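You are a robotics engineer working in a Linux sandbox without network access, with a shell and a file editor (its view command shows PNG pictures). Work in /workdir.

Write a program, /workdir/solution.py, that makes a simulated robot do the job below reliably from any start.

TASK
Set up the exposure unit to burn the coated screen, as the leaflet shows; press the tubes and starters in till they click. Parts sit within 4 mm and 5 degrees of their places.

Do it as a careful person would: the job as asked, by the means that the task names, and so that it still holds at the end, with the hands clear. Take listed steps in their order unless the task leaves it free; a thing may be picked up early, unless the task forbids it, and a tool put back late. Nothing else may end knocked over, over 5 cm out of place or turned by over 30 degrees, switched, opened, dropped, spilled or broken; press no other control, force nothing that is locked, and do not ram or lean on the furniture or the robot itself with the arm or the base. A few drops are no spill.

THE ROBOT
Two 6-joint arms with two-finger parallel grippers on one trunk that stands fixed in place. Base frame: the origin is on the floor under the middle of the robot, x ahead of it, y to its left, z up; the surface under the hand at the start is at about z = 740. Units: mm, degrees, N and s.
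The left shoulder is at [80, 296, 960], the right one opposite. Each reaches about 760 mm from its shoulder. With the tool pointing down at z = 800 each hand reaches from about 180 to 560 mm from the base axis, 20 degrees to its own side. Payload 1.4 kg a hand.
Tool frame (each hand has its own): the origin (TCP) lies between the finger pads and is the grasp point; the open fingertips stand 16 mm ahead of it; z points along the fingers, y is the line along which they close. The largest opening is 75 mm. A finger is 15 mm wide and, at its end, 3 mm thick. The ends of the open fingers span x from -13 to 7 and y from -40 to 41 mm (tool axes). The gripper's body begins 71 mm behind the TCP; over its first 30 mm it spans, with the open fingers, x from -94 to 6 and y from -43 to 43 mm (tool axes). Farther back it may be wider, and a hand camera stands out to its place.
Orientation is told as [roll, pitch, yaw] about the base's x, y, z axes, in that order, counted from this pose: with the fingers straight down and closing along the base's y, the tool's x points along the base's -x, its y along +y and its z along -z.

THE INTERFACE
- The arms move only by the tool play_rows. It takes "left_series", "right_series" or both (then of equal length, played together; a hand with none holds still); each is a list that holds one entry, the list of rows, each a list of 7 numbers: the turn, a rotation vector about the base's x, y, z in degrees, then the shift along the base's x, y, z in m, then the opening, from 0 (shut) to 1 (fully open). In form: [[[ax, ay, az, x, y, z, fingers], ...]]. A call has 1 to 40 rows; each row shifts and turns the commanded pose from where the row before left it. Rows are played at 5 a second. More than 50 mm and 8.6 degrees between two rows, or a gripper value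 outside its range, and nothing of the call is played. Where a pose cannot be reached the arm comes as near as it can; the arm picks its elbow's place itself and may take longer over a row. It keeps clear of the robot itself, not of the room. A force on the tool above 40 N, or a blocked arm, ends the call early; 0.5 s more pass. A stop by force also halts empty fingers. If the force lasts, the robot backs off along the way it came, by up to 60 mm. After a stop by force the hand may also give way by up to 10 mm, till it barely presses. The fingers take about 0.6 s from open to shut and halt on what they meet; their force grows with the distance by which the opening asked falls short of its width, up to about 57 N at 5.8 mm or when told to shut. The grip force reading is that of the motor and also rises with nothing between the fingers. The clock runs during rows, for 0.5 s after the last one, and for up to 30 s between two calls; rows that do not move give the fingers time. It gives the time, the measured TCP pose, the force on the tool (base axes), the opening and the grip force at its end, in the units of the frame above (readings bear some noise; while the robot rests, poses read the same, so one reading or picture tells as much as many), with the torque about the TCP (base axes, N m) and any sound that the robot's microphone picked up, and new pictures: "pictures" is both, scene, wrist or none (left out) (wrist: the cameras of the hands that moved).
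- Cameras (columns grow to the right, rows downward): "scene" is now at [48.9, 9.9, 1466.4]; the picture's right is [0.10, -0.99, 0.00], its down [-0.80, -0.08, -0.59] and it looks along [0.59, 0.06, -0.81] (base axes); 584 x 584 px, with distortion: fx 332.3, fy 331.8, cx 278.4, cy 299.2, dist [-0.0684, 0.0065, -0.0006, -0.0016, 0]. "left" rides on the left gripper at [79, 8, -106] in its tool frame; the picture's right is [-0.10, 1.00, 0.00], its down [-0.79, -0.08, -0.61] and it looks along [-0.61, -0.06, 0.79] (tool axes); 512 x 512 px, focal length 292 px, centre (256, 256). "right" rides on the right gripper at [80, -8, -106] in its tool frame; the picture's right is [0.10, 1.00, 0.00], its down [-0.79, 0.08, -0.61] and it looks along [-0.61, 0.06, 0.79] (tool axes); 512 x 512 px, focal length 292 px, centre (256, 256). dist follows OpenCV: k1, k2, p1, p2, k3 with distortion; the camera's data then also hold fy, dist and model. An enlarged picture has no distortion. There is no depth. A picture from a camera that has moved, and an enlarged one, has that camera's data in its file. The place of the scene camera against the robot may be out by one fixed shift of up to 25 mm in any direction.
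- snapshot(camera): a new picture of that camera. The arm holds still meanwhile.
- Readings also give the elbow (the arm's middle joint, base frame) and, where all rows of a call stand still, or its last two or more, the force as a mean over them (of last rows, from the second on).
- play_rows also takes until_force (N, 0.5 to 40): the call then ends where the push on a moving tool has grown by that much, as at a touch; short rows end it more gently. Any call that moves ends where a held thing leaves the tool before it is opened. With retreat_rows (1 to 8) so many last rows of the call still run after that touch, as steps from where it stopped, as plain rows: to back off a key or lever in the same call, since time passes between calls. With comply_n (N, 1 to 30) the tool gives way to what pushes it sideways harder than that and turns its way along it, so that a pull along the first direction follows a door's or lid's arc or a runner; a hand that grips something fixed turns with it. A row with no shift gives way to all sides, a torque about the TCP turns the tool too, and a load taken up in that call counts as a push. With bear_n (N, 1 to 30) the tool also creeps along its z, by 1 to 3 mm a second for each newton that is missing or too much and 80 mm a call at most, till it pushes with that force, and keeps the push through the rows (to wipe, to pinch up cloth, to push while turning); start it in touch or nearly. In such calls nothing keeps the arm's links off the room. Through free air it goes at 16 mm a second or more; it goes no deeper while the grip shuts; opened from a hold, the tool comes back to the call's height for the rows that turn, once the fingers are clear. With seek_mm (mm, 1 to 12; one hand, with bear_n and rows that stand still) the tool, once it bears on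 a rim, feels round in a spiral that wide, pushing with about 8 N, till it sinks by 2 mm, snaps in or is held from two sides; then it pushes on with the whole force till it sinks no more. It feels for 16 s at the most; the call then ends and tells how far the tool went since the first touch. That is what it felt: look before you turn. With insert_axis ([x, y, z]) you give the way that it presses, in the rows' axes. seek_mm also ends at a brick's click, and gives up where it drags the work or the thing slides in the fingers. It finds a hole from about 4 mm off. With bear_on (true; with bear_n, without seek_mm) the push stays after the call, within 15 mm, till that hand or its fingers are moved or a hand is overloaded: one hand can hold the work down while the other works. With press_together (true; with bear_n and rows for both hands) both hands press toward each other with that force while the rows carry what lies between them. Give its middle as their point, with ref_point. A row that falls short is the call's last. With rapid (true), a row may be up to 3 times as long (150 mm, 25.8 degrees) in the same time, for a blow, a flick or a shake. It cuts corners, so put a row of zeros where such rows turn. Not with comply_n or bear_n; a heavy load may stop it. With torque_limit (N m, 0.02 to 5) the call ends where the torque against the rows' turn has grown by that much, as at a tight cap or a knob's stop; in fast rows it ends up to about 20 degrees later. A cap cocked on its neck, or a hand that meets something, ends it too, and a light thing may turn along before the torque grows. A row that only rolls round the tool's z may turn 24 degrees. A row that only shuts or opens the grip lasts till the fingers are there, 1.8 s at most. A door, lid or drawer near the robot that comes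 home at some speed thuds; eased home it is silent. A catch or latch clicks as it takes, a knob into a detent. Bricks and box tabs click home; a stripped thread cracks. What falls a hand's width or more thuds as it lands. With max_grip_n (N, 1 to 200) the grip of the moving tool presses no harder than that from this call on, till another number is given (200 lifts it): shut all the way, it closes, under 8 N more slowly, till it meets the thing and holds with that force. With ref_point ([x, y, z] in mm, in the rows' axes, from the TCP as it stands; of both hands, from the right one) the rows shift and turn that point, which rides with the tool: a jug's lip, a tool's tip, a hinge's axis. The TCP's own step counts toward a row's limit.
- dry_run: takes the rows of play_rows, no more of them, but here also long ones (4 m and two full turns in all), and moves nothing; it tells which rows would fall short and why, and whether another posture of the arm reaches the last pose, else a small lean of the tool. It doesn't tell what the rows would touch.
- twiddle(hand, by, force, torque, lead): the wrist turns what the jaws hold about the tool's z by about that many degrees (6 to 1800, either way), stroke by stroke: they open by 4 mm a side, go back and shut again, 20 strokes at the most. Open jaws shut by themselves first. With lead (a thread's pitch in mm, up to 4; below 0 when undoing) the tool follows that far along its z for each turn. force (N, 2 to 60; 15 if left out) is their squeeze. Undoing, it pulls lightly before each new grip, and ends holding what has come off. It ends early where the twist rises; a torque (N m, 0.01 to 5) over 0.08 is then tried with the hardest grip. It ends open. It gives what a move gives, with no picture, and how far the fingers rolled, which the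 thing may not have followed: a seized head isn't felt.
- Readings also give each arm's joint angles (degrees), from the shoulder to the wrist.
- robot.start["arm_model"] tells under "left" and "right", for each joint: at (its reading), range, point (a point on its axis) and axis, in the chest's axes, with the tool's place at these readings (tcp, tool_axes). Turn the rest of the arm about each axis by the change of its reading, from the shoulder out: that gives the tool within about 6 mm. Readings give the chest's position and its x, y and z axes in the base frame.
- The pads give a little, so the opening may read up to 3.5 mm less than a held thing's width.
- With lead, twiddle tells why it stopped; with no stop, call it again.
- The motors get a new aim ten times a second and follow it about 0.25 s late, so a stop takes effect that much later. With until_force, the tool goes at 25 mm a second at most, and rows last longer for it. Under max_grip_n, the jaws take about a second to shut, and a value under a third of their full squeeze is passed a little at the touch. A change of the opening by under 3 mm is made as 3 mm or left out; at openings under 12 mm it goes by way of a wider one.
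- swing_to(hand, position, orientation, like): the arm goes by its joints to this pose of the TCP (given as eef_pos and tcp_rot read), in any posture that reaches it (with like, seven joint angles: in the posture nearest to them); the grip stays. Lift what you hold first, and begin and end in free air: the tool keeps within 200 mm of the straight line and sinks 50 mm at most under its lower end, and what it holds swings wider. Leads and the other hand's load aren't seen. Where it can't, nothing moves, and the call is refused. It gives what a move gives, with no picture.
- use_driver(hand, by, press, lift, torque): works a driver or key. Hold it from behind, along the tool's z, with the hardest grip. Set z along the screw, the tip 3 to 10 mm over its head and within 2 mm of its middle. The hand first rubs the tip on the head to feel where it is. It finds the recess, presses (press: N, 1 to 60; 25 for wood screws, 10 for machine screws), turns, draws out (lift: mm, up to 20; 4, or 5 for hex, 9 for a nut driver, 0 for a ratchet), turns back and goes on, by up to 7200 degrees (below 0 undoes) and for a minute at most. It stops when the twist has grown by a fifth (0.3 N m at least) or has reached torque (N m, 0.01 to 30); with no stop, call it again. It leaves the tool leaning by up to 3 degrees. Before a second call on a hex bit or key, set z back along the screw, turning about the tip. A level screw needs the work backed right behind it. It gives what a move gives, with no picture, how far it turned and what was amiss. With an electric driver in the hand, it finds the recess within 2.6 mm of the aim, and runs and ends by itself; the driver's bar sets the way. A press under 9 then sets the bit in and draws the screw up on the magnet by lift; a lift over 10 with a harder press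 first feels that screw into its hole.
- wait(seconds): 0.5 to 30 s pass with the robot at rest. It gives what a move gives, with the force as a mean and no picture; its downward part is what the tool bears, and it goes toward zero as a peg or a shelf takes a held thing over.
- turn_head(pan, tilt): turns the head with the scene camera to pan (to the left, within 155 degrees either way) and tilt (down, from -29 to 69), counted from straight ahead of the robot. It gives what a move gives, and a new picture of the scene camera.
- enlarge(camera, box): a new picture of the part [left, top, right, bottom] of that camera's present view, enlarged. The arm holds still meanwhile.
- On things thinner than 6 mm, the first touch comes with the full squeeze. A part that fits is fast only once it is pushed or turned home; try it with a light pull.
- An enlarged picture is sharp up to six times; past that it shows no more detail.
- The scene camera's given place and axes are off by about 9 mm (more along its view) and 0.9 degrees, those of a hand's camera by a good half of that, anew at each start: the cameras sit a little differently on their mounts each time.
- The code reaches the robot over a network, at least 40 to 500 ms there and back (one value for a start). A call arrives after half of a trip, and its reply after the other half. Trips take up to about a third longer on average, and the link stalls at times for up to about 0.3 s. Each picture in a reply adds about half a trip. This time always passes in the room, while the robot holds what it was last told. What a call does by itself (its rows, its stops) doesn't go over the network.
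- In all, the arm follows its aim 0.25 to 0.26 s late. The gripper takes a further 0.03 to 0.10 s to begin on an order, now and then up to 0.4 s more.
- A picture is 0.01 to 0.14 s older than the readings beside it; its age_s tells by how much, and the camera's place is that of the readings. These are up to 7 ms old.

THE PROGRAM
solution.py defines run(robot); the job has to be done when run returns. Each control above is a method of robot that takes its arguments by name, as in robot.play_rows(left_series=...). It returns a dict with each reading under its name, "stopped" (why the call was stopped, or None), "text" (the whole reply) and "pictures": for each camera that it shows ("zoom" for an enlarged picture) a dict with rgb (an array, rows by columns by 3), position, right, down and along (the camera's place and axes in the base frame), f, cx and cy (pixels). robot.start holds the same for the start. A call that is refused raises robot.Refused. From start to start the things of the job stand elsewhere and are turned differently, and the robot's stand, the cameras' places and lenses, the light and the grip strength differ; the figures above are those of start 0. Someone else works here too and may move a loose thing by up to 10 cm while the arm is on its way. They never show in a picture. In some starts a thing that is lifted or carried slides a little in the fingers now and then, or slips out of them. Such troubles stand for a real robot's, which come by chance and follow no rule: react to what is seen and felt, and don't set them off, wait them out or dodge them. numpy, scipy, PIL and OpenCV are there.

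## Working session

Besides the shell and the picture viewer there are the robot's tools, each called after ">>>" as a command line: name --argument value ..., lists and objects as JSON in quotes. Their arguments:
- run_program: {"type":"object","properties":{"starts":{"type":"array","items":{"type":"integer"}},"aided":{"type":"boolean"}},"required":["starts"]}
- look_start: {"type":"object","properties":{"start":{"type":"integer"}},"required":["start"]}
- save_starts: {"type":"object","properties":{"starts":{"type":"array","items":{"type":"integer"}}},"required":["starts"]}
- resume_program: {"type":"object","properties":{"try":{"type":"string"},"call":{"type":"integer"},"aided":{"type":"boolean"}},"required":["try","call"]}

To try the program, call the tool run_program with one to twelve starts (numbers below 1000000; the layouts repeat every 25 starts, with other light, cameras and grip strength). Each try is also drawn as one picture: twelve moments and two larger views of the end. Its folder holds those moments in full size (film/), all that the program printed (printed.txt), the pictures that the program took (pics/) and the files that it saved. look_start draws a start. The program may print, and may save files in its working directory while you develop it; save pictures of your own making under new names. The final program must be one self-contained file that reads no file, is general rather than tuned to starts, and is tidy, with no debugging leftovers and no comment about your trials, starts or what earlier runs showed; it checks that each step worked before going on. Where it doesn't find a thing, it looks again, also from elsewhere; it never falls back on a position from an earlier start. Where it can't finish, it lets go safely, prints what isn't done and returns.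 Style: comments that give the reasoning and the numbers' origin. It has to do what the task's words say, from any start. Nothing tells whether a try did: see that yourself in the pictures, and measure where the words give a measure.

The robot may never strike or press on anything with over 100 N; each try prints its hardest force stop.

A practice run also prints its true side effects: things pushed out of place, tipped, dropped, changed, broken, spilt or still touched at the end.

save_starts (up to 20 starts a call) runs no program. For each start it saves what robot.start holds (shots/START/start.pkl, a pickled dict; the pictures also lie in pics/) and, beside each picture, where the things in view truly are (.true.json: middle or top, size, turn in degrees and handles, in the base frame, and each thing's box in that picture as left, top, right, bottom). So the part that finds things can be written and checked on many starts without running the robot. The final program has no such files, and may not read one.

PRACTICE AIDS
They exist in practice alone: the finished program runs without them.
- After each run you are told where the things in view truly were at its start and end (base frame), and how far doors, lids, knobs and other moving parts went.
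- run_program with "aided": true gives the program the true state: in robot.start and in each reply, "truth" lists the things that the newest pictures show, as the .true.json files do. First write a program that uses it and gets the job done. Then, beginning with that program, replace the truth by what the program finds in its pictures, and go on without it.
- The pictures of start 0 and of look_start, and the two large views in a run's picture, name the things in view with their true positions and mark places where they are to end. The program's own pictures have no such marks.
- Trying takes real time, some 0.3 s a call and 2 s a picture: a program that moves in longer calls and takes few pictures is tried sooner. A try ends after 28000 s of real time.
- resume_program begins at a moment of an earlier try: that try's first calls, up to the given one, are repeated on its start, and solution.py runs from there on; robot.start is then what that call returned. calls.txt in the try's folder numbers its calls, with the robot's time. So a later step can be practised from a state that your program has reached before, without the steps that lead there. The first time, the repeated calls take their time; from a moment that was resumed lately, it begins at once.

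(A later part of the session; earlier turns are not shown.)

View /workdir/v/a.png

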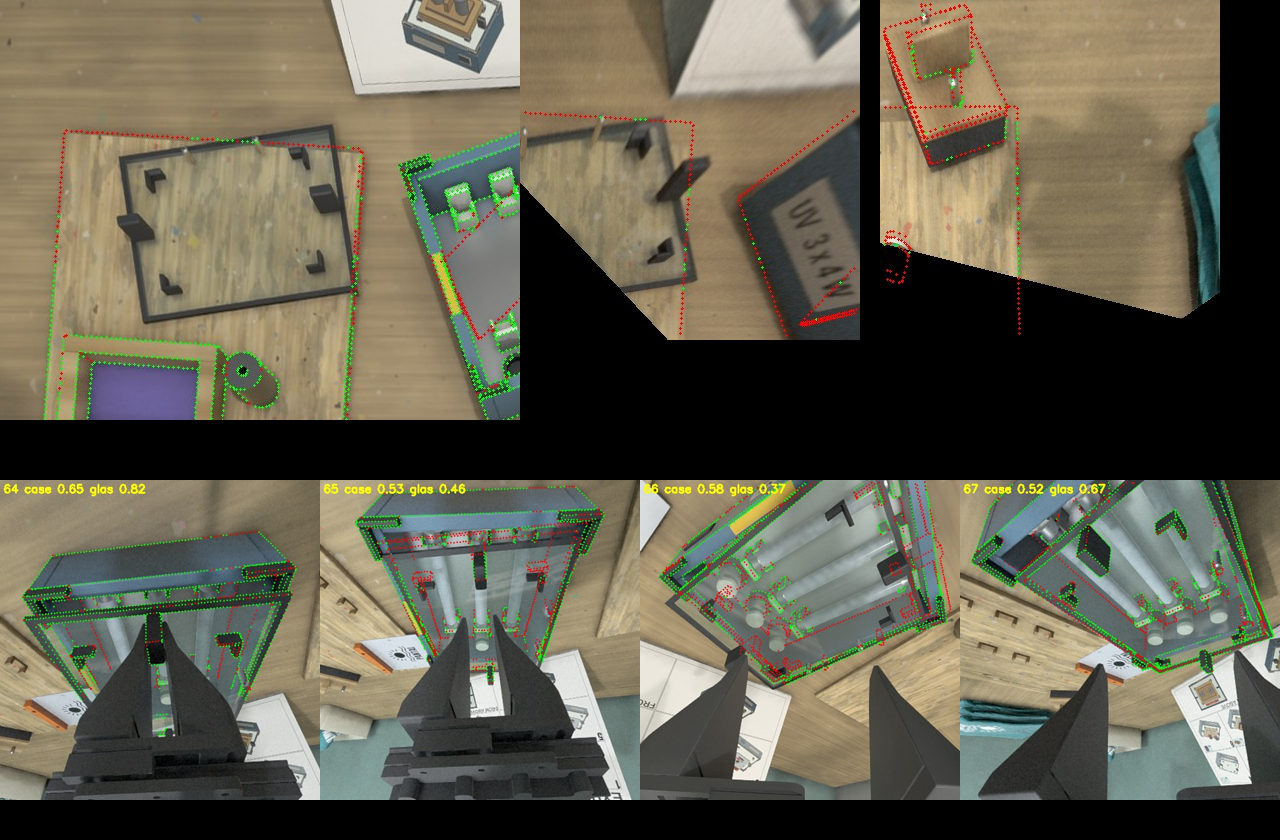

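```bash
cd /workdir && wc -l src/*.py && cat src/00_head.py src/10_geometry.py src/20_model.py
```

```text
    8 src/00_head.py
  125 src/10_geometry.py
   93 src/20_model.py
  133 src/30_shapes.py
   83 src/35_kinds.py
  224 src/40_vision.py
   92 src/50_finding.py
  269 src/60_robot.py
  219 src/70_world.py
  271 src/80_planning.py
  292 src/90_job.py
 1809 total
"""Sets up the exposure unit: three tubes, three starters, glass, film, screen, pad and two weights.

Everything is found by laying the edges of solid models on the cameras' pictures. The same fits
keep correcting the arms' and cameras' errors, so that the hands can close in to about a millimetre.
Each part is gripped, looked at in the hand, lowered into its guides and checked: tubes and starters
by their click, all others by a look. After any trouble the hand is emptied, what is missing is
searched for again, and the step is tried anew.
"""
import contextlib
import copy
import functools
import itertools

import cv2
import numpy as np
from numpy.lib.stride_tricks import sliding_window_view
from scipy.linalg import block_diag
from scipy.spatial import ConvexHull
from scipy.spatial.transform import Rotation

# ------------------------------------------------------------------------------------------------
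# Geometry. Poses are 4 x 4 matrices (or stacks of them); units are mm and degrees.
# ------------------------------------------------------------------------------------------------

X, Y, Z = np.eye(3)
LEVEL_STEP = np.array([1, 1, 0, 0, 0, 1])  # the part of a step that keeps a thing on the table
inv = np.linalg.inv
norm = np.linalg.norm


def unit(v):
    return v / norm(v, axis=-1, keepdims=True)


def rot(vector):
    """The rotation matrix of a rotation vector."""
    flat = Rotation.from_rotvec(np.radians(vector).reshape(-1, 3))
    return flat.as_matrix().reshape(np.shape(vector)[:-1] + (3, 3))


def pose(R=np.eye(3), p=(0, 0, 0)):
    T = np.zeros(np.broadcast_shapes(np.shape(R)[:-2], np.shape(p)[:-1]) + (4, 4))
    T[..., :3, :3], T[..., :3, 3], T[..., 3, 3] = R, p, 1
    return T


def shift(x=0, y=0, z=0):
    return pose(p=(x, y, z))


def turn(axis, degrees):
    return pose(rot(np.multiply.outer(degrees, axis)))


def apply(T, points):
    return np.asarray(points, float) @ T[..., :3, :3].swapaxes(-1, -2) + T[..., None, :3, 3]


def nudge(T, step):
    """T shifted by step[:3] and turned about its own origin by step[3:], both in the outer axes."""
    return pose(rot(step[..., 3:]) @ T[..., :3, :3], T[..., :3, 3] + step[..., :3])


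def gap(A, B):
    """The step that nudges B into A."""
    R = A[..., :3, :3] @ B[..., :3, :3].swapaxes(-1, -2)
    angle = Rotation.from_matrix(R.reshape(-1, 3, 3)).as_rotvec(degrees=True).reshape(R.shape[:-1])
    return np.concatenate([A[..., :3, 3] - B[..., :3, 3], angle], -1)


def stride(step):
    """The length of a step as the robot limits its rows, to which 8.6 degrees are as much as 50 mm."""
    return max(norm(step[:3]), norm(step[3:]) * 50 / 8.6)


def heading(v):
    return np.degrees(np.arctan2(v[..., 1], v[..., 0]))


def angle_between(a, b):
    return np.degrees(np.arccos(np.clip((unit(a) * unit(b)).sum(-1), -1, 1)))


def spread(*sigma):
    """A covariance matrix from standard deviations."""
    return np.diag(np.square(np.hstack(sigma), dtype=float))


def turned(cov, R):
    """The covariance of a step, told in other axes."""
    both = np.kron(np.eye(2), R)
    return both @ cov @ both.T


# ------------------------------------------------------------------------------------------------
# The arms' kinematics, with the lengths and ranges of the robot's arm model. The six angles are
# the turn of the shoulder, the pitch of upper arm, forearm and wrist, the hand's sideways lean
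# and its roll; side is 1 for the left arm and -1 for the right.
# ------------------------------------------------------------------------------------------------

DOWN = turn(Y, 180)  # the tool at roll, pitch and yaw 0
UPPER_ARM, FOREARM, WRIST, HAND = 264., np.array([245., 0, 60]), 74., np.array([-44., 0, -166.3])
# The elbow is straight at -76 degrees. Near there it may flip, and friction reads as a huge force.
LOWEST, HIGHEST = np.array([[-148, -88, -63, -178, -88, -118], [148, 118, 75, -2, 88, 118]])


def shoulder(side):
    return np.array([60., 300 * side, 960])


def forward(side, angles):
    """The pose of the TCP."""
    a = np.moveaxis(np.asarray(angles, float), -1, 0)
    return (shift(*shoulder(side)) @ turn(Z, a[0]) @ shift(x=20) @ turn(Y, a[1]) @ shift(z=UPPER_ARM)
            @ turn(Y, a[2]) @ shift(*FOREARM) @ turn(Y, a[3]) @ shift(z=-WRIST) @ turn(X, a[4])
            @ turn(Z, a[5]) @ shift(*HAND) @ DOWN)


def inverse(side, T):
    """The angles for a pose of the TCP, elbow up, and how many mm of reach are left to spare."""
    R = T[..., :3, :3] @ DOWN[:3, :3]
    w = T[..., :3, 3] - R @ HAND - shoulder(side)
    yaw = np.arctan2(w[..., 1], w[..., 0])
    c, s = np.cos(yaw)[..., None], np.sin(yaw)[..., None]
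    out, across = c * R[..., 0, :] + s * R[..., 1, :], c * R[..., 1, :] - s * R[..., 0, :]
    pitch = np.arctan2(out[..., 2], R[..., 2, 2])
    lean, roll = -np.arcsin(np.clip(across[..., 2], -1, 1)), np.arctan2(across[..., 0], across[..., 1])
    x = np.hypot(w[..., 0], w[..., 1]) - 20 + WRIST * np.sin(pitch)
    z = w[..., 2] + WRIST * np.cos(pitch)
    a, b, d = UPPER_ARM, norm(FOREARM), np.hypot(x, z)
    upper = np.arctan2(x, z) - np.arccos(np.clip((a * a + d * d - b * b) / (2 * a * d), -1, 1))
    elbow = np.arccos(np.clip((d * d - a * a - b * b) / (2 * a * b), -1, 1)) - np.arctan2(FOREARM[0], FOREARM[2])
    return np.degrees(np.stack([yaw, upper, elbow, pitch - upper - elbow, lean, roll], -1)), a + b - d
# ------------------------------------------------------------------------------------------------
# Models: things are built of convex solids, each of one material.
# ------------------------------------------------------------------------------------------------

# A material's usual colour in the pictures, the spread of its log brightness and how widely its hue
# varies (1 for paint, more for metal that mirrors what is around it). Only the differences across
# an edge are ever used, so the light and a camera's colour cast drop out. What lies behind a model
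# is taken for the first one, the wood of the table. Anything may lie behind a finger, so it is
# given that same colour, which expects no particular step.
MATERIALS = {
    'wood': ((150, 122, 78), .35, 1), 'blue': ((62, 95, 122), .4, 1), 'black': ((42, 42, 42), .35, 1),
    'hole': ((20, 18, 16), .3, 1), 'white': ((185, 182, 170), .3, 1), 'floor': ((135, 132, 128), .45, 1),
    'yellow': ((205, 165, 35), .3, 1), 'purple': ((78, 55, 125), .35, 1), 'orange': ((190, 95, 38), .3, 1),
    'green': ((45, 115, 62), .3, 1), 'lamp': ((185, 178, 195), .3, 1), 'film': ((175, 175, 178), .3, 1),
    'beech': ((160, 125, 75), .35, 1), 'steel': ((85, 85, 85), .6, 1), 'mirror': ((82, 72, 55), .5, 3),
    'cap': ((130, 118, 95), .6, 4), 'chrome': ((130, 135, 125), .7, 1),
    'cradle': ((105, 75, 45), .35, 1), 'finger': ((150, 122, 78), .4, 1),
    'board': ((160, 130, 80), .35, 1), 'room': ((110, 110, 105), 1, 6),
    'hand': ((48, 47, 46), .4, 1), 'clear': ((0, 0, 0), 1, 1)}
MATERIAL = {name: i for i, name in enumerate(MATERIALS)}


def block(x0, x1, y0, y1, z0, z1):
    return np.array([(x, y, z) for x in (x0, x1) for y in (y0, y1) for z in (z0, z1)], float)


def prism(axis, start, end, section):
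    """A section of (across, z) points, drawn out along 'x' or 'y'."""
    return np.array([(a, u, z) if axis == 'x' else (u, a, z) for a in (start, end) for u, z in section], float)


def lathe(profile, x=0, y=0, sides=24):
    """A profile of (radius, z) points, spun about an upright axis through x, y."""
    a = np.arange(sides) * 2 * np.pi / sides
    return np.vstack([np.c_[x + r * np.cos(a), y + r * np.sin(a), np.full(sides, z)] for r, z in profile])


def mirrored(solids, *axes):
    """The solids together with their mirror images along the given axes."""
    for axis in axes:
        solids = solids + [(points * (1 - 2 * axis), *rest) for points, *rest in solids]
    return solids


class Model:
    """Solids are (corner points, material) or (corner points, material, radius of the edges).

    'clear' solids are in the way but not seen; 'hand' solids hide things but are not looked for.
    """

    def __init__(self, solids):
        self.solids, edges, normals, rounding = [], [], [], []
        for points, material, *radius in solids:
            hull = ConvexHull(points)
            planes = hull.equations
            same = np.abs(planes[:, None] - planes[None]).max(2) < 1e-4
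            self.solids.append((planes[np.unique(same.argmax(1))], MATERIAL[material], points))
            for i, (face, neighbours) in enumerate(zip(hull.simplices, hull.neighbors)):
                for k, j in enumerate(neighbours):
                    if i < j and not same[i, j] and material not in ('clear', 'hand'):
                        edges.append(points[np.delete(face, k)])
                        normals.append(planes[[i, j], :3])
                        rounding.append(sum(radius))
        self.edges, self.normals, self.rounding = np.array(edges), np.array(normals), np.array(rounding)
        self.boxes = np.array([(points.min(0), points.max(0)) for *_, points in self.solids])
        self.centres, self.radii = self.boxes.mean(1), norm(self.boxes[:, 1] - self.boxes[:, 0], axis=1) / 2
        self.opaque = np.array([material != MATERIAL['clear'] for _, material, _ in self.solids])
        points = np.vstack([points for *_, points in self.solids])
        self.corners = points[ConvexHull(points).vertices]
        self.radius = norm(np.ptp(points, axis=0)) / 2


def cast(bodies, rays):
    """Depth, body, material and normal where unit rays from the origin first meet the (model, pose) bodies."""
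    depth, body = np.full(len(rays), np.inf), np.full(len(rays), -1)
    material, normal = np.zeros(len(rays), int), np.zeros((len(rays), 3))
    for number, (model, T) in enumerate(bodies):
        R = T[:3, :3]
        origin, directions = -R.T @ T[:3, 3], rays @ R
        centres = model.centres - origin
        near = (centres ** 2).sum(1)[:, None] - (centres @ directions.T) ** 2 < model.radii[:, None] ** 2
        for k in np.flatnonzero(near.any(1) & model.opaque):
            planes, stuff, _ = model.solids[k]
            i = np.flatnonzero(near[k])
            slope = directions[i] @ planes[:, :3].T
            t = -(planes[:, :3] @ origin + planes[:, 3]) / np.where(np.abs(slope) < 1e-9, 1e-9, slope)
            entries = np.where(slope <= -1e-9, t, -np.inf)
            entry = entries.max(1)
            hit = (entry < np.where(slope > -1e-9, t, np.inf).min(1)) & (entry > 0) & (entry < depth[i])
            i = i[hit]
            depth[i], body[i], material[i] = entry[hit], number, stuff
            normal[i] = planes[entries.argmax(1)[hit], :3] @ R.T
    return depth, body, material, normal
```

```bash
cd /workdir && cat src/30_shapes.py src/35_kinds.py
```

```text
# ------------------------------------------------------------------------------------------------
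# The things of the job, with sizes measured in close pictures. Flat things have their origin in
# the middle of the underside and their back toward +y; round ones have it in their centre and
# their axis along z.
# ------------------------------------------------------------------------------------------------

TABLE = 740.
ROWS = (-45, 0, 45)  # y of the lamps in the case
TUBE_X, SOCKET_X = -24, 78


def corner_guides(x, y, length, thickness, bottom, top):
    """Four black angles around a rectangle of half sizes x and y, with a lead-in of 2 mm."""
    def section(inner):
        outer = inner + thickness
        return [(outer, bottom), (inner, bottom), (inner, top - 2), (inner + 2, top), (outer, top)]
    return mirrored([(prism('x', x + thickness - length, x + thickness, section(y)), 'black'),
                     (prism('y', y + thickness - length, y + thickness, section(x)), 'black')], X, Y)


def shifted(solids, x=0, y=0):
    return [(points + (x, y, 0), *rest) for points, *rest in solids]


def case_solids():
    solids = [(block(-102, 102, -78, 78, 0, 8), 'floor'), (block(-30, 30, -88, -80, 56, 56.2), 'yellow')]
    solids += mirrored([(block(-114, 114, 78, 90, 0, 56), 'blue', 1.2)], Y)
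    solids += mirrored([(block(102, 114, -78, 78, 0, 56), 'blue', 1.2)], X)
    solids += corner_guides(109, 85, 30, 5, 56, 65)
    clip = mirrored([(prism('x', 54, 62, [(11.2, 8), (8.2, 8), (8.2, 28.1), (10.7, 30), (11.2, 30)]), 'white')], Y)
    clip += [(block(54, 62, -8.2, 8.2, 8, 20), 'white'),
             (prism('y', -11, 11, [(69.5, 8), (75.5, 8), (75.5, 37.3), (71.5, 37.3), (69.5, 35.3)]), 'white')]
    socket = [(lathe([(15, 8), (15, 21)]), 'black'), (lathe([(11, 21), (11, 21.05)]), 'hole')]
    for y in ROWS:
        solids += shifted(mirrored(clip, X), TUBE_X, y) + shifted(socket, SOCKET_X, y)
    return solids


def glass_solids():
    tab_and_pin = [(block(83, 104.5, -4.8, 4.8, 4, 30), 'black', 1.5),
                   (lathe([(2.9, 4), (2.9, 23.3), (1.7, 24.5)], 35, 68, 16), 'mirror')]
    return ([(block(-103, 103, -79, 79, 0, 4), 'clear')] + mirrored([(block(-108, 108, 79, 84, 0, 4), 'black')], Y)
            + mirrored([(block(103, 108, -79, 79, 0, 4), 'black')] + tab_and_pin, X)
            + shifted(corner_guides(75.9, 55.9, 16, 4, 4, 14), y=-2))


def film_solids():
    return ([(block(-60, 60, -63, 49, 0, .6), 'film'), (block(-55, 55, 49, 63, 0, 12.1), 'orange'),
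             (lathe([(11.25, .6), (11.25, .65)], 0, 2), 'black')]
            + mirrored([(lathe([(3.7, 12.1), (3.7, 12.15)], 35, 56, 16), 'hole')], X))


def screen_solids():
    return ([(block(-59, 59, -39, 39, 0, 1.6), 'purple')] + mirrored([(block(-75, 75, 39, 55, 0, 20), 'beech', 1)], Y)
            + mirrored([(block(59, 75, -39, 39, 0, 20), 'beech', 1)], X))


def pad_solids():
    peg = [(lathe([(3.8, 23.7), (3.8, 38.8), (2.6, 40)], 37, 0, 16), 'mirror')]
    return [(block(-57.5, 57.5, -37.5, 37.5, 0, 19.4), 'black'), (block(-57.5, 57.5, -37.5, 37.5, 19.4, 23.7), 'beech', 1),
            (block(-6, 6, -25, 25, 23.7, 47), 'beech', 1.5)] + mirrored(peg, X)


def weight_solids():
    bore = [(lathe([(4.7, 18), (4.7, 18.06)], sides=16), 'hole')]
    return [(lathe([(18, -18), (18, 18)], sides=32), 'mirror')] + mirrored(bore, Z)


def starter_solids():
    return [(lathe([(8.8, -18), (10.5, -16.6), (10.5, 6)]), 'white'), (lathe([(10.5, 6), (10.5, 12)]), 'green'),
            (lathe([(10.5, 12), (10.5, 17.3), (9.1, 18)]), 'white')]


def tube_solids():
    return [(lathe([(7.72, -59.3), (7.72, 59.3)]), 'lamp')] + mirrored([(lathe([(7.9, 59.3), (7.9, 68)]), 'cap')], Z)


def board_solids():
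    return [(block(-150, 150, -170, 170, 0, 9), 'board')]


def lamp_board_solids():
    cradle = [(block(-4, 4, -12, 12, 9, 13), 'cradle')] + mirrored([(block(-4, 4, 9, 12, 13, 21), 'cradle')], Y)
    return board_solids() + [solid for x in (-115, -11) for y in (-142, -94, -46) for solid in shifted(cradle, x, y)]


def leaflet_solids():
    """The foot of the leaflet, which leans back, and the room that it takes up with its stand."""
    return [(prism('x', -215, 215, [(0, 0), (3, 0), (23, 100), (20, 100)]), 'white'),
            (prism('x', -215, 215, [(20, 100), (23, 100), (63, 300), (60, 300)]), 'hand'),
            (block(-220, 220, -5, 150, 0, 300), 'clear')]


# A finger as (z, x of its slanting back edge, thickness) in the tool's frame; its straight edge is at x = 6.5.
FINGER = np.array([(16, -7, 2.7), (8, -14, 4.3), (-2, -23, 5.9), (-14, -38, 8.7), (-28, -58, 14.8),
                   (-42, -78, 23), (-55, -97, 31), (-71, -97, 31)])
TIP = FINGER[0, 0]


@functools.cache
def fingertips(width):
    """The outline of the fingers' last 44 mm as their own camera sees it."""
    rings = [[(6.5, width / 2, z), (6.5, width / 2 + thickness, z), (-7.1 - .84 * (TIP - z), width / 2 + thickness, z),
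              (-7.1 - .84 * (TIP - z), width / 2 + .038 * (TIP - z), z)] for z, _, thickness in FINGER[:5]]
    model = Model(mirrored([(np.array(a + b), 'finger') for a, b in zip(rings, rings[1:])], Y))
    z, y = model.edges[..., 2], model.edges[:, :1, 1]
    joint = (z[:, 0] == z[:, 1]) & (z[:, 0] < TIP)
    inner_crease = (model.normals[..., 0] > .9).any(1) & (model.normals[..., 1] * np.sign(y) < -.9).any(1)
    keep = ~joint & ~inner_crease & (model.normals.prod(1).sum(1) < .9)
    model.edges, model.normals, model.rounding = model.edges[keep], model.normals[keep], model.rounding[keep]
    return model


@functools.cache
def hand_model(width):
    """The gripper, a little oversize, as something that hides other things."""
    rings = [block(back - 1, 7, width / 2 - .3, width / 2 + thickness + .7, z + .7, z) for z, back, thickness in FINGER]
    fingers = [(np.vstack(rings[a:b + 1]), 'hand') for a, b in ((0, 2), (2, 3), (3, 4), (4, 7))]
    return Model(mirrored(fingers, Y) + [(block(-96, 12, -48, 48, -170, -66), 'hand')])


@functools.cache
def hand_points(width):
    """Points that stand for the gripper, its camera and the wrist, and the room that each needs."""
    points = []
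    for z in (16, 12, 8, 3, -2, -8, -14, -21, -28, -42, -55):
        back, thickness = (np.interp(-z, -FINGER[:, 0], FINGER[:, k]) for k in (1, 2))
        points += [(x, side * (width / 2 + y), z) for x in np.linspace(6.5, back, min(7, int(3 - back / 7)))
                   for y in (0, thickness) for side in (1, -1)]
    points += [(x, y, z) for x in (6, -44, -94) for y in (-43, -15, 15, 43) for z in (-71, -101)]
    points += [(x, y, z) for x, z in ((89, -98), (69, -114), (105, -119), (40, -110)) for y in (-21, 0, 21)]
    room = .02 * norm(np.array(points) - (0, 0, TIP), axis=1)  # the hand may lean a degree more than is known
    return np.array(points + [(-44, 0, -120), (-44, 0, -166)], float), np.r_[room, 36, 45]
# ------------------------------------------------------------------------------------------------
# Kinds of things: how each may lie, which turns leave it as it was, and how it can be gripped.
# ------------------------------------------------------------------------------------------------

def grips(points, up, closing, width, depths, leans=range(-70, 71, 10), cost=0.):
    """Grips as (pose of the tool on the thing, width, cost).

    The fingers close along `closing`, either way round, and may lean about that line, for there
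    their pads stay flat on the thing. The tips pass a point by one of the depths; the first point
    and the first depth are the best.
    """
    found = []
    for (i, point), (j, depth), lean, y in itertools.product(enumerate(points), enumerate(depths), leans,
                                                             (closing, -closing)):
        z = rot(y * lean) @ -up
        found.append((pose(np.c_[np.cross(y, z), y, z], point + z * (depth - TIP)), width, cost + .5 * (i > 0) + .5 * j))
    return found


class Kind:
    """rests are (pose on level ground at the origin, the range of yaws that look different)."""

    def __init__(self, name, solids, rests, alike=(np.eye(4),), ways=(), entry=0., squeeze=57, clicks=False):
        self.name, self.model, self.rests, self.alike = name, Model(solids), rests, np.array(alike)
        self.entry = entry  # how far above its seat it first meets what guides it in
        self.squeeze, self.clicks, self.round = squeeze, clicks, len(alike) > 2
        self.grips, self.widths, self.costs = (np.array([way[k] for way in ways]) for k in range(3))
        low, high = self.model.corners.min(0), self.model.corners.max(0)
        axes = [np.linspace(a, b, int((b - a) / 22) + 2) for a, b in zip(low, high)]
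        self.filling = np.stack(np.meshgrid(*axes), -1).reshape(-1, 3)  # points all through its box
        self.core = (low + high) / 2 + np.r_[[(0, 0, 0)], .6 * (self.model.corners - (low + high) / 2)]  # and well inside it


def yawed(rests, step, tilts=(np.eye(4),)):
    """The rests, tilted in these ways and turned in steps of about so many degrees."""
    return np.concatenate([turn(Z, np.linspace(0, span, int(np.ceil(span / step)) or 1, endpoint=False))
                           @ tilt @ rest for rest, span in rests for tilt in tilts])


LEVEL, LYING, FLIPPED = np.eye(4), turn(Y, 90), turn(Y, 180)
HALF_TURN, SPINS = turn(Z, [0, 180]), turn(Z, np.arange(0, 360, 15))
AROUND = range(-130, 131, 5)  # leans from the axis of a round thing, from over its top to beyond its side

CASE = Kind('case', case_solids(), [(LEVEL, 360)],
            ways=[way for wall, across in ((108, X), (-108, X), (84, Y), (-84, Y))
                  for way in grips([wall * across + 46 * Z], Z, across, 12, (10,))])
DECK = Model([(block(-200, 170, -470, 470, 600, 900), 'clear')]  # the robot's own stand, with the room that it keeps
             + mirrored([(lathe([(80, 900), (80, 1100)], 60, 300), 'clear')], Y))
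WALL, LAUNDRY = (Model([(block(0, 1000, 0, y, TABLE, TABLE + z), 'clear')]) for y, z in ((300, 800), (-300, 65)))
LEAFLET = Kind('leaflet', leaflet_solids(), [(turn(Z, -120), 60)])  # it faces the robot
BOARD, LAMP_BOARD = Kind('board', board_solids(), []), Kind('lamp board', lamp_board_solids(), [])
TUBE = Kind('tube', tube_solids(), [(shift(z=8) @ LYING, 180)], np.r_[SPINS, SPINS @ FLIPPED],
            grips([(0, 0, 0), (0, 0, -25), (0, 0, 25)], X, Y, 16, (5.5, 3.5))[::2], entry=17.3, squeeze=30, clicks=True)
STARTER = Kind('starter', starter_solids(), [(shift(z=18), 0), (shift(z=10.5) @ LYING, 360), (shift(z=18) @ FLIPPED, 0)],
               SPINS, grips([(0, 0, 8), (0, 0, 2)], Z, Y, 21, (8, 5), AROUND)[::2]
               + grips([(0, 0, 0)], X, Z, 36, (5,), (0,), cost=2), entry=9, squeeze=40, clicks=True)
GLASS = Kind('glass', glass_solids(), [(LEVEL, 360)], entry=9,
             ways=[way for x in (-93.7, 93.7) for way in grips([(x, 0, 19)], Z, X, 21.5, (12, 9))
                   + grips([(x, 0, 19)], Z, Y, 9.6, (12, 9), cost=1)])
FILM = Kind('film', film_solids(), [(LEVEL, 360)], entry=20.5, squeeze=25,
            ways=grips([(x, 56, 7) for x in (0, -20, 20, -40, 40)], Z, Y, 14, (4, 1, -2)))
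SCREEN = Kind('screen', screen_solids(), [(LEVEL, 180)], HALF_TURN, entry=10,
              ways=grips([(0, 47, 12), (-20, 47, 12), (20, 47, 12)], Z, Y, 16, (7, 4))
              + grips([(67, 0, 12), (67, -18, 12), (67, 18, 12)], Z, X, 16, (7, 4), cost=.5))
PAD = Kind('pad', pad_solids(), [(LEVEL, 180)], HALF_TURN, entry=18.4,
           ways=grips([(0, 0, 37)], Z, X, 12, (9, 6)) + grips([(0, 0, 37)], Z, Y, 50, (9, 6), cost=.5)
           + [way for closing in rot(np.outer(range(0, 180, 30), Z)) @ X
              for way in grips([(37, 0, 34)], Z, closing, 7.6, (6,), cost=4)])
WEIGHT = Kind('weight', weight_solids(), [(shift(z=18), 0), (shift(z=18) @ LYING, 180)], np.r_[SPINS, SPINS @ FLIPPED],
              grips([(0, 0, 3)], Z, Y, 36, (13, 9), range(-90, 91, 5))[::2], entry=16.3)
PARTS = {GLASS: 1, FILM: 1, SCREEN: 1, PAD: 1, TUBE: 3, STARTER: 3, WEIGHT: 2}  # large ones first

# The leaflet's steps: what goes in, on what, and where on that.
STEPS = ([(TUBE, CASE, shift(TUBE_X, y, 28) @ LYING) for y in ROWS]
         + [(STARTER, CASE, shift(SOCKET_X, y, 30)) for y in ROWS]
         + [(GLASS, CASE, shift(z=56)), (FILM, GLASS, shift(0, 12, 4)), (SCREEN, GLASS, shift(0, -2, 4.6)),
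            (PAD, SCREEN, shift(z=1.6))] + [(WEIGHT, PAD, shift(x, 0, 41.7)) for x in (-37, 37)])


def displacement(kind, A, B, axes=(1, 1, 1)):
    """How far, along these axes, the corners of a thing at A are from where they would be at B."""
    corners = kind.model.corners * (Z if kind.round else 1)  # of a round thing, only the axis
    return norm((apply(A @ kind.alike, corners) - apply(B, corners)) * axes, axis=-1).max(1).min()
```

```bash
cd /workdir && cat src/40_vision.py src/50_finding.py
```

```text
# ------------------------------------------------------------------------------------------------
# Vision: a model's pose in a camera's frame is found by laying its edges on those of the picture.
# ------------------------------------------------------------------------------------------------

def tone(rgb):
    """Log brightness, log red over green and log green over blue; 12 levels calm the dark pixels."""
    return np.log(np.asarray(rgb, np.float32) + 12) @ np.float32([[1 / 3, 1, 0], [1 / 3, -1, 1], [1 / 3, 0, -1]])


# For each pair of materials: the step of tone that their edge should show, in units of its spread.
# Where that is under 1.3 the step may have either sign, and any change of brightness will do.
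_TONES = tone([colour for colour, _, _ in MATERIALS.values()])
_VARIANCES = np.square([(brightness, .07 * hue, .1 * hue) for _, brightness, hue in MATERIALS.values()])
STEP_SPREAD = np.sqrt(_VARIANCES[:, None] + _VARIANCES[None])
STEP = (_TONES[:, None] - _TONES[None]) / STEP_SPREAD
CONTRAST = norm(STEP, axis=2)
SIGNED = CONTRAST > 1.3
DIRECTIONS = 24  # into which edges are sorted for the coarse search


def sorted_direction(normals):
    return np.round(heading(normals) * DIRECTIONS / 360).astype(int) % DIRECTIONS


class View:
    """A picture without distortion. `given` is the camera's pose as the robot tells it."""

    def __init__(self, picture):
        self.rgb, self.f, self.size = picture['rgb'], picture['f'], np.array(picture['rgb'].shape[1::-1])
        self.centre = np.array([picture['cx'], picture['cy']]) - .5  # pixels' middles at whole numbers
        if 'dist' in picture:
            lens, ideal = (np.array([[self.f, 0, self.centre[0]], [0, fy, self.centre[1]], [0, 0, 1]])
                           for fy in (picture['fy'], self.f))
            self.rgb = cv2.undistort(self.rgb, lens, np.array(picture['dist'], float), None, ideal)
        self.smooth = cv2.GaussianBlur(self.rgb.astype(np.float32), (0, 0), .8)
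        u, _, v = np.linalg.svd(np.c_[picture['right'], picture['down'], picture['along']])
        self.given = pose(u @ v, picture['position'])
        self.maps = {}

    def pixel(self, points):
        return self.centre + self.f * points[..., :2] / np.maximum(points[..., 2:], 1)

    def ray(self, pixels):
        return unit(np.c_[(pixels - self.centre) / self.f, np.ones(len(pixels))])

    def linearise(self, M, points):
        """The pixels of a model's points at pose M, and how they move as M is nudged."""
        arms = points @ M[:3, :3].T
        seen = arms + M[:3, 3]
        moves = np.concatenate([np.broadcast_to(np.eye(3), (len(points), 3, 3)),
                                np.radians(1) * np.cross(np.eye(3), arms[:, None])], 1)
        slopes = (moves[..., :2] - moves[..., 2:] * (seen[:, :2] / seen[:, 2:])[:, None]) / seen[:, 2, None, None]
        return self.pixel(seen), self.f * slopes.transpose(0, 2, 1)

    def samples(self, model, M, others, spacing):
        """Points on the model's visible edges, some pixels apart, with what lies on either side."""
        eye = inv(M)[:3, 3]
        facing = np.einsum('ekj,ej->ek', model.normals, eye - model.edges[:, 0]) > 0
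        crease = facing.all(1) & (model.normals.prod(1).sum(1) < .75)  # a gentler one does not show
        ends = apply(M, model.edges)
        edge = np.flatnonzero(((facing.sum(1) == 1) | crease) & (ends[..., 2].max(1) > 25))
        lengths = np.minimum(norm(np.diff(self.pixel(ends[edge]), axis=1)[:, 0], axis=1), 1500) / spacing
        counts = np.diff(np.floor(np.r_[0, np.cumsum(lengths)] + .5)).astype(int)
        edge = np.repeat(edge, counts)
        part = (np.arange(len(edge)) - np.repeat(np.cumsum(counts) - counts, counts) + .5) / np.repeat(counts, counts)
        along = model.edges[edge, 1] - model.edges[edge, 0]
        points = model.edges[edge, 0] + along * part[:, None]
        seen = apply(M, points)
        pixels = self.pixel(seen)
        bodies = [(model, M), *others]
        keep = np.flatnonzero((seen[:, 2] > 25) & (pixels > 3).all(1) & (pixels < self.size - 4).all(1))
        keep = keep[cast(bodies, unit(seen[keep]))[0] > norm(seen[keep], axis=1) - .5]
        edge, along, points, pixels = edge[keep], along[keep], points[keep], pixels[keep]
        normals = unit(self.pixel(apply(M, points + .1 * unit(along))) - pixels + 1e-12)[:, ::-1] * (-1, 1)
        rays = self.ray(np.vstack([pixels + 1.5 * normals, pixels - 1.5 * normals]))
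        _, body, stuff, faces = cast(bodies, rays)
        sights = rays @ self.given[:3, :3].T
        ground = self.given[:2, 3] + sights[:, :2] * (TABLE - self.given[2, 3]) / np.minimum(sights[:, 2:], -1e-6)
        stuff[(body < 0) & (np.abs(ground - (600, 0)) > (400, 750)).any(1)] = MATERIAL['room']
        # Bare metal looks brown where it mirrors the table, and grey where it mirrors the room.
        rising = (rays - 2 * faces * (rays * faces).sum(1, keepdims=True)) @ self.given[2, :3] > -.1
        for brown, grey in (('mirror', 'steel'), ('cap', 'chrome')):
            stuff[(stuff == MATERIAL[brown]) & rising] = MATERIAL[grey]
        stuff, faces = stuff.reshape(2, -1), faces.reshape(2, -1, 3)
        own = (body == 0).reshape(2, -1).any(0)  # else the edge is that of something in front
        keep = own & ((stuff[0] != stuff[1]) | (faces.prod(0).sum(1) < .75))
        # A rounded edge shows a little inside the sharp one, and as a crease it is blurred.
        both, radius = model.normals[edge].sum(1), model.rounding[edge]
        outward = unit(np.cross(along, eye - points))
        outward *= np.sign((outward * both).sum(1, keepdims=True))
        points = points + radius[:, None] * (np.where(crease[edge, None], unit(both), outward) - both)
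        weights = np.clip(CONTRAST[stuff[0], stuff[1]] / 3, .2, 1) * np.where(crease[edge] & (radius > 0), .5, 1)
        # Long edges of one direction must not outvote the few that fix a tube's place along itself.
        direction = sorted_direction(normals) % (DIRECTIONS // 2)
        weights *= np.minimum(1, .2 * keep.sum() / np.bincount(direction, keep)[direction].clip(1))
        normals = normals * np.where(stuff[0] < stuff[1], -1, 1)[:, None]
        return points[keep], normals[keep], np.sort(stuff, 0)[::-1, keep], weights[keep]

    def peaks(self, pixels, normals, pairs, reach):
        """How well the picture's edges along each normal suit the pair of materials, and where they lie."""
        steps = np.arange(-reach - 3, reach + 4)
        lines = pixels[:, None] + steps[:, None] * normals[:, None]
        sideways = normals[:, None, ::-1] * (1.5, -1.5)
        colours = sum(cv2.remap(self.smooth, np.float32(lines + k * sideways), None, cv2.INTER_LINEAR,
                                borderMode=cv2.BORDER_REPLICATE) for k in (-1, 0, 1)) / 3
        slopes = norm(colours[:, 2:] - colours[:, :-2], axis=2)
        before, slope, after = slopes[:, 1:-3], slopes[:, 2:-2], slopes[:, 3:-1]
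        peak = (slope >= before) & (slope > after)
        places = steps[3:-3] + peak * .5 * (before - after) / np.minimum(before - 2 * slope + after, -1e-6)
        strength = np.tanh(slope / (colours[:, 3:-3].mean(2) + 25) / .16)  # a step of a sixth is a clear edge
        tones, pairs = tone(colours), tuple(pairs)
        step = (tones[:, 5:-1] - tones[:, 1:-5]) / STEP_SPREAD[pairs][:, None]
        alike = (step * STEP[pairs][:, None]).sum(2) / (norm(step, axis=2) * CONTRAST[pairs][:, None] + 1e-6)
        return peak * strength * np.where(SIGNED[pairs][:, None], np.clip((alike - .15) / .5, 0, 1), 1), places

    def response(self, scale, first, second, direction):
        """A shrunk map, 0 to 1, of the edges between two materials that run in one direction."""
        key = scale, first, second, direction
        if scale not in self.maps:
            tones = tone(cv2.resize(self.smooth, None, fx=1 / scale, fy=1 / scale, interpolation=cv2.INTER_AREA))
            self.maps[scale] = [cv2.Sobel(tones, -1, dx, 1 - dx) / 4 for dx in (1, 0)]
        pair = first, second
        if key[:3] not in self.maps:
            # Full marks go to 0.4 of the expected step, or to a change of brightness by a quarter.
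            gauge = STEP[pair] / STEP_SPREAD[pair] / CONTRAST[pair] ** 2 / .4 if SIGNED[pair] else X / .25
            self.maps[key[:3]] = [slope @ np.float32(gauge) for slope in self.maps[scale]]
        if key not in self.maps:
            dx, dy = self.maps[key[:3]]
            c, s = np.float32([f(direction * 2 * np.pi / DIRECTIONS) for f in (np.cos, np.sin)])
            across = dx * c + dy * s
            sharp = np.clip((across if SIGNED[pair] else np.abs(across)) - 1.2 * np.abs(dy * c - dx * s), 0, 1)
            self.maps[key] = .3 * sharp + .7 * cv2.blur(cv2.dilate(sharp, np.ones((3, 3), np.uint8)), (3, 3))
        return self.maps[key]


class Fit:
    """A pose M in the camera's frame; score is the share of the model's edges that the picture bears out.

    info and pull are the normal equations of the picture alone, for a step from M.
    """

    def __init__(self, M, score=0., count=0, info=None, pull=None):
        self.M, self.score, self.count, self.info, self.pull = M, score, count, info, pull


def search(view, model, M, root, others, tries=120):
    """Likely poses around M, best first; root @ root.T is the covariance of M.

    Shapes of the outline are drawn at random, and each is slid over the picture as a whole.
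    """
    points, normals, pairs, weights = view.samples(model, M, others, 6)
    if len(points) < 12:
        return
    few = np.linspace(0, len(points) - 1, min(len(points), 220)).astype(int)
    points, normals, pairs, weights = points[few], normals[few], pairs[:, few], np.float32(weights[few])
    slopes = view.linearise(M, points)[1] @ root
    slide = slopes.mean(0)
    cov = slide @ slide.T + np.eye(2) / 2
    gain = slide.T @ inv(cov)
    reshape = np.eye(6) - gain @ slide
    bend = np.sqrt((np.einsum('ni,nij->nj', normals, slopes @ reshape) ** 2).sum(1).mean())
    span = 2.7 * np.sqrt(cov.diagonal().max())
    scale = int(np.clip(np.ceil(max(span / 30, bend / 2.5)), 2, 6))
    r = int(min(span / scale + 1, 45))
    keys, which = np.unique(np.c_[pairs.T, sorted_direction(normals)], axis=0, return_inverse=True)
    maps = np.stack([view.response(scale, *key) for key in keys])
    border, last = 2 * r + 1, np.array(maps.shape[:0:-1])
    padded = np.pad(maps, ((0, 0), (border, border), (border, border)), constant_values=.25)
    windows = sliding_window_view(padded, (border, border), axis=(1, 2))
    slides = np.stack(np.meshgrid(*[np.arange(-r, r + 1) * scale] * 2), -1)
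    unlikely = np.einsum('abi,ij,abj->ab', slides, inv(cov), slides)
    random, found = np.random.default_rng(0), []
    tries = int(np.clip(tries * (bend / scale / 2) ** 2, 4, tries))
    for k in range(tries * 3 // 2):
        z = reshape @ random.normal(size=6)
        z = 1.2 * z * (k > 0) if k < tries else found[k % 3][1] + .4 * z  # the last third polish the best
        pixels = view.pixel(apply(nudge(M, root @ z), points))
        cells = np.clip(np.round((pixels + .5) / scale - .5).astype(int), -r - 1, last + r) + r + 1
        scores = np.tensordot(weights / weights.sum(), windows[which.ravel(), cells[:, 1], cells[:, 0]], 1)
        scores = scores - .006 * (unlikely + z @ z)
        best = np.unravel_index(scores.argmax(), scores.shape)
        found.append((scores[best], z, gain @ slides[best], pixels + slides[best]))
        found.sort(key=lambda entry: -entry[0])
    given = []
    for _, z, extra, pixels in found:
        if all(np.abs(pixels - other).max() > 3 * scale for other in given):
            given.append(pixels)
            z = z + extra
            for _ in range(2):
                now, slopes = view.linearise(nudge(M, root @ z), points)
                A = (slopes @ root).reshape(-1, 6)
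                z = z + np.linalg.solve(A.T @ A + np.eye(6) * len(points) * .05, A.T @ (pixels - now).ravel())
            yield nudge(M, root @ z), scale


def refine(view, model, M, expected, root, others, reaches, spacing=5):
    """Pull the model's edges onto the picture's, looking so many pixels to either side."""
    for reach in reaches:
        points, normals, pairs, weights = view.samples(model, M, others, spacing)
        if len(points) < 12:
            return Fit(M)
        start, rows = view.pixel(apply(M, points)), np.arange(len(points))
        strengths, places = view.peaks(start, normals, pairs, reach)
        for tolerance in np.geomspace(reach / 1.6, max(reach / 5, .7), 5):
            pixels, slopes = view.linearise(M, points)
            slopes = np.einsum('ni,nij->nj', normals, slopes)
            misses = places - ((pixels - start) * normals).sum(1)[:, None]
            likely = strengths * np.exp(-.5 * (misses / tolerance) ** 2)
            best = likely.argmax(1)
            trusted = slopes * (likely[rows, best] * weights / (2 * tolerance) ** 2)[:, None]
            info = trusted.T @ slopes
            pull = trusted.T @ misses[rows, best] + info @ gap(M, expected)
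            M = nudge(expected, root @ np.linalg.solve(root.T @ info @ root + np.eye(6), root.T @ pull))
    score = (strengths * np.exp(-.5 * (misses / 1.2) ** 2)).max(1) @ weights / weights.sum()
    return Fit(M, score, len(points), info, pull - info @ gap(M, expected))


def locate(view, model, expected, cov, others=(), starts=3):
    """The best fit of a model that is expected at a pose with that covariance."""
    root = np.linalg.cholesky(cov + 1e-6 * np.eye(6))
    fits = [refine(view, model, M, expected, root, others, (2 * scale + 1, 4), 7)
            for _, (M, scale) in zip(range(starts), search(view, model, expected, root, others))]
    best = max(fits, key=lambda fit: fit.score, default=Fit(expected))
    return refine(view, model, best.M, expected, root, others, (4, 3))
# ------------------------------------------------------------------------------------------------
# Finding things anywhere on the table, in a picture that is redrawn as if taken straight down.
# ------------------------------------------------------------------------------------------------

STRAIGHT_DOWN = np.c_[-Y, -X, -Z]  # the axes of the redrawn picture
BACKDROP = Model([(block(-4000, 4000, -4000, 4000, 2000, 2001), 'room')])  # of no particular colour


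def overhead(views, camera, region):
    """One view, at 1 mm a pixel, of the region (x0, x1, y0, y1) from views taken at one true camera pose.

    The first view is the whole picture; the others are enlargements, each with its own exposure.
    """
    x0, x1, y0, y1 = region
    eye = camera[:3, 3]
    f, size = eye[2] - TABLE, (int(y1 - y0), int(x1 - x0))
    centre = np.array([y1 - eye[1], x1 - eye[0]])
    to_rays = camera[:3, :3].T @ STRAIGHT_DOWN @ np.array([[1, 0, -centre[0]], [0, 1, -centre[1]], [0, 0, f]])
    total, shares, whole = 0, 0, None
    for view in views:
        warp = np.array([[view.f, 0, view.centre[0]], [0, view.f, view.centre[1]], [0, 0, 1]]) @ to_rays
        feather = np.float32(np.outer(*(np.hanning(n) for n in view.size[::-1])))
        rgb, share = (cv2.warpPerspective(image, warp, size, flags=cv2.INTER_LINEAR | cv2.WARP_INVERSE_MAP)
                      for image in (np.float32(view.rgb), feather))
        if whole is None:
            whole, share = rgb, share * 1e-4
        elif share.max() > .01:
            rgb *= whole[share > .01].mean(0) / rgb[share > .01].mean(0)
        total, shares = total + rgb * share[..., None], shares + share[..., None]
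    rgb = np.uint8(np.clip(total / np.maximum(shares, 1e-12), 0, 255))
    right, down, along, position = (views[0].given @ inv(camera) @ pose(STRAIGHT_DOWN, eye))[:3].T
    return View(dict(rgb=rgb, f=f, cx=centre[0] + .5, cy=centre[1] + .5, position=position, right=right, down=down, along=along))


def scan(top, model, rests, behind):
    """The likeliest poses of a model in an overhead view's frame; rests are its poses at x = y = 0.

    Seen straight down, a thing that slides over the table keeps its outline, but for the way its
    upright sides show. So one outline serves for a patch of some 350 mm.
    """
    scale = int(np.clip(model.radius / 15, 2, 6))  # larger things leave more slack between two yaws
    to_camera, found = inv(pose(STRAIGHT_DOWN, (0, 0, TABLE + top.f))), []
    patches = np.ceil(top.size / 350).astype(int)
    half = (top.size / patches / scale / 2).astype(int) + 1
    for index in np.ndindex(*patches):
        middle = (np.array(index) + .5) * top.size / patches
        best, which = np.zeros(2 * half[::-1], np.float32), np.zeros(2 * half[::-1], int)
        for k, rest in enumerate(rests):
            M = to_camera @ rest
            M[:2, 3] = (middle - top.centre) * M[2, 3] / top.f
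            points, normals, pairs, weights = top.samples(model, M, behind, 2 * scale)
            corners = np.round((top.pixel(apply(M, points)) + .5) / scale - .5).astype(int) - half
            scores = np.zeros_like(best)
            for corner, pair, direction, weight in zip(corners, pairs.T, sorted_direction(normals), weights):
                edges = top.response(scale, *pair, direction)
                (left, up), (right, down) = np.maximum(corner, 0), np.minimum(corner + 2 * half, edges.shape[::-1])
                scores[up - corner[1]:down - corner[1], left - corner[0]:right - corner[0]] += \
                    edges[up:down, left:right] * np.float32(weight / weights.sum())
            which[scores > best] = k
            best = np.maximum(best, scores)
        peaks = np.argwhere((best >= cv2.dilate(best, np.ones((9, 9), np.uint8))) & (best > .2))
        for row, column in peaks:
            M = to_camera @ rests[which[row, column]]
            M[:2, 3] = (middle + (np.array([column, row]) - half) * scale - top.centre) * M[2, 3] / top.f
            found.append((best[row, column], M))
    top.maps.clear()
    return [M for _, M in sorted(found, key=lambda entry: -entry[0])]


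def grained_boards(top, covered):
    """The left and right board in an overhead view's frame. Their grain runs across the table's."""
    brightness = cv2.GaussianBlur(np.ascontiguousarray(tone(top.rgb)[..., 0]), (0, 0), 1.2)
    grain = np.float32(cv2.medianBlur(np.uint8(np.clip(np.abs(cv2.Sobel(brightness, -1, 1, 0)) * 1500, 0, 255)), 7))
    level = 2.5 * np.percentile(grain, 25) + 1  # a quarter of the view is surely bare table
    grain = cv2.resize(np.where(covered, 0, np.clip(grain / level - 1, -1, 1)).astype(np.float32), None,
                       fx=.5, fy=.5, interpolation=cv2.INTER_AREA)
    height = top.f - 9
    yaws = np.arange(-12, 12.1, 1)
    u, v = np.meshgrid(*[np.arange(-120, 121) * 2 * height / top.f] * 2)
    scores = []
    for c, s in zip(np.cos(np.radians(yaws)), np.sin(np.radians(yaws))):
        # A board is 300 by 340 mm; with their blur and shadow its sides seem 11 mm farther out.
        outside = np.maximum(np.abs(c * u - s * v) - 161, np.abs(s * u + c * v) - 171)
        scores.append(cv2.filter2D(grain, -1, np.float32(-np.sign(outside) * (np.abs(outside) < 25)),
                                   borderType=cv2.BORDER_CONSTANT))
    scores, boards = np.array(scores), []
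    for _ in range(2):
        k, row, column = np.unravel_index(scores.argmax(), scores.shape)
        scores[:, :, max(column - 150, 0):column + 150] = 0
        middle = (2 * np.array([column, row]) + .5 - top.centre) * height / top.f
        boards.append(pose(STRAIGHT_DOWN.T, (*middle, height)) @ turn(Z, yaws[k] - 90) @ shift(z=-9))
    return sorted(boards, key=lambda M: M[0, 3])
```

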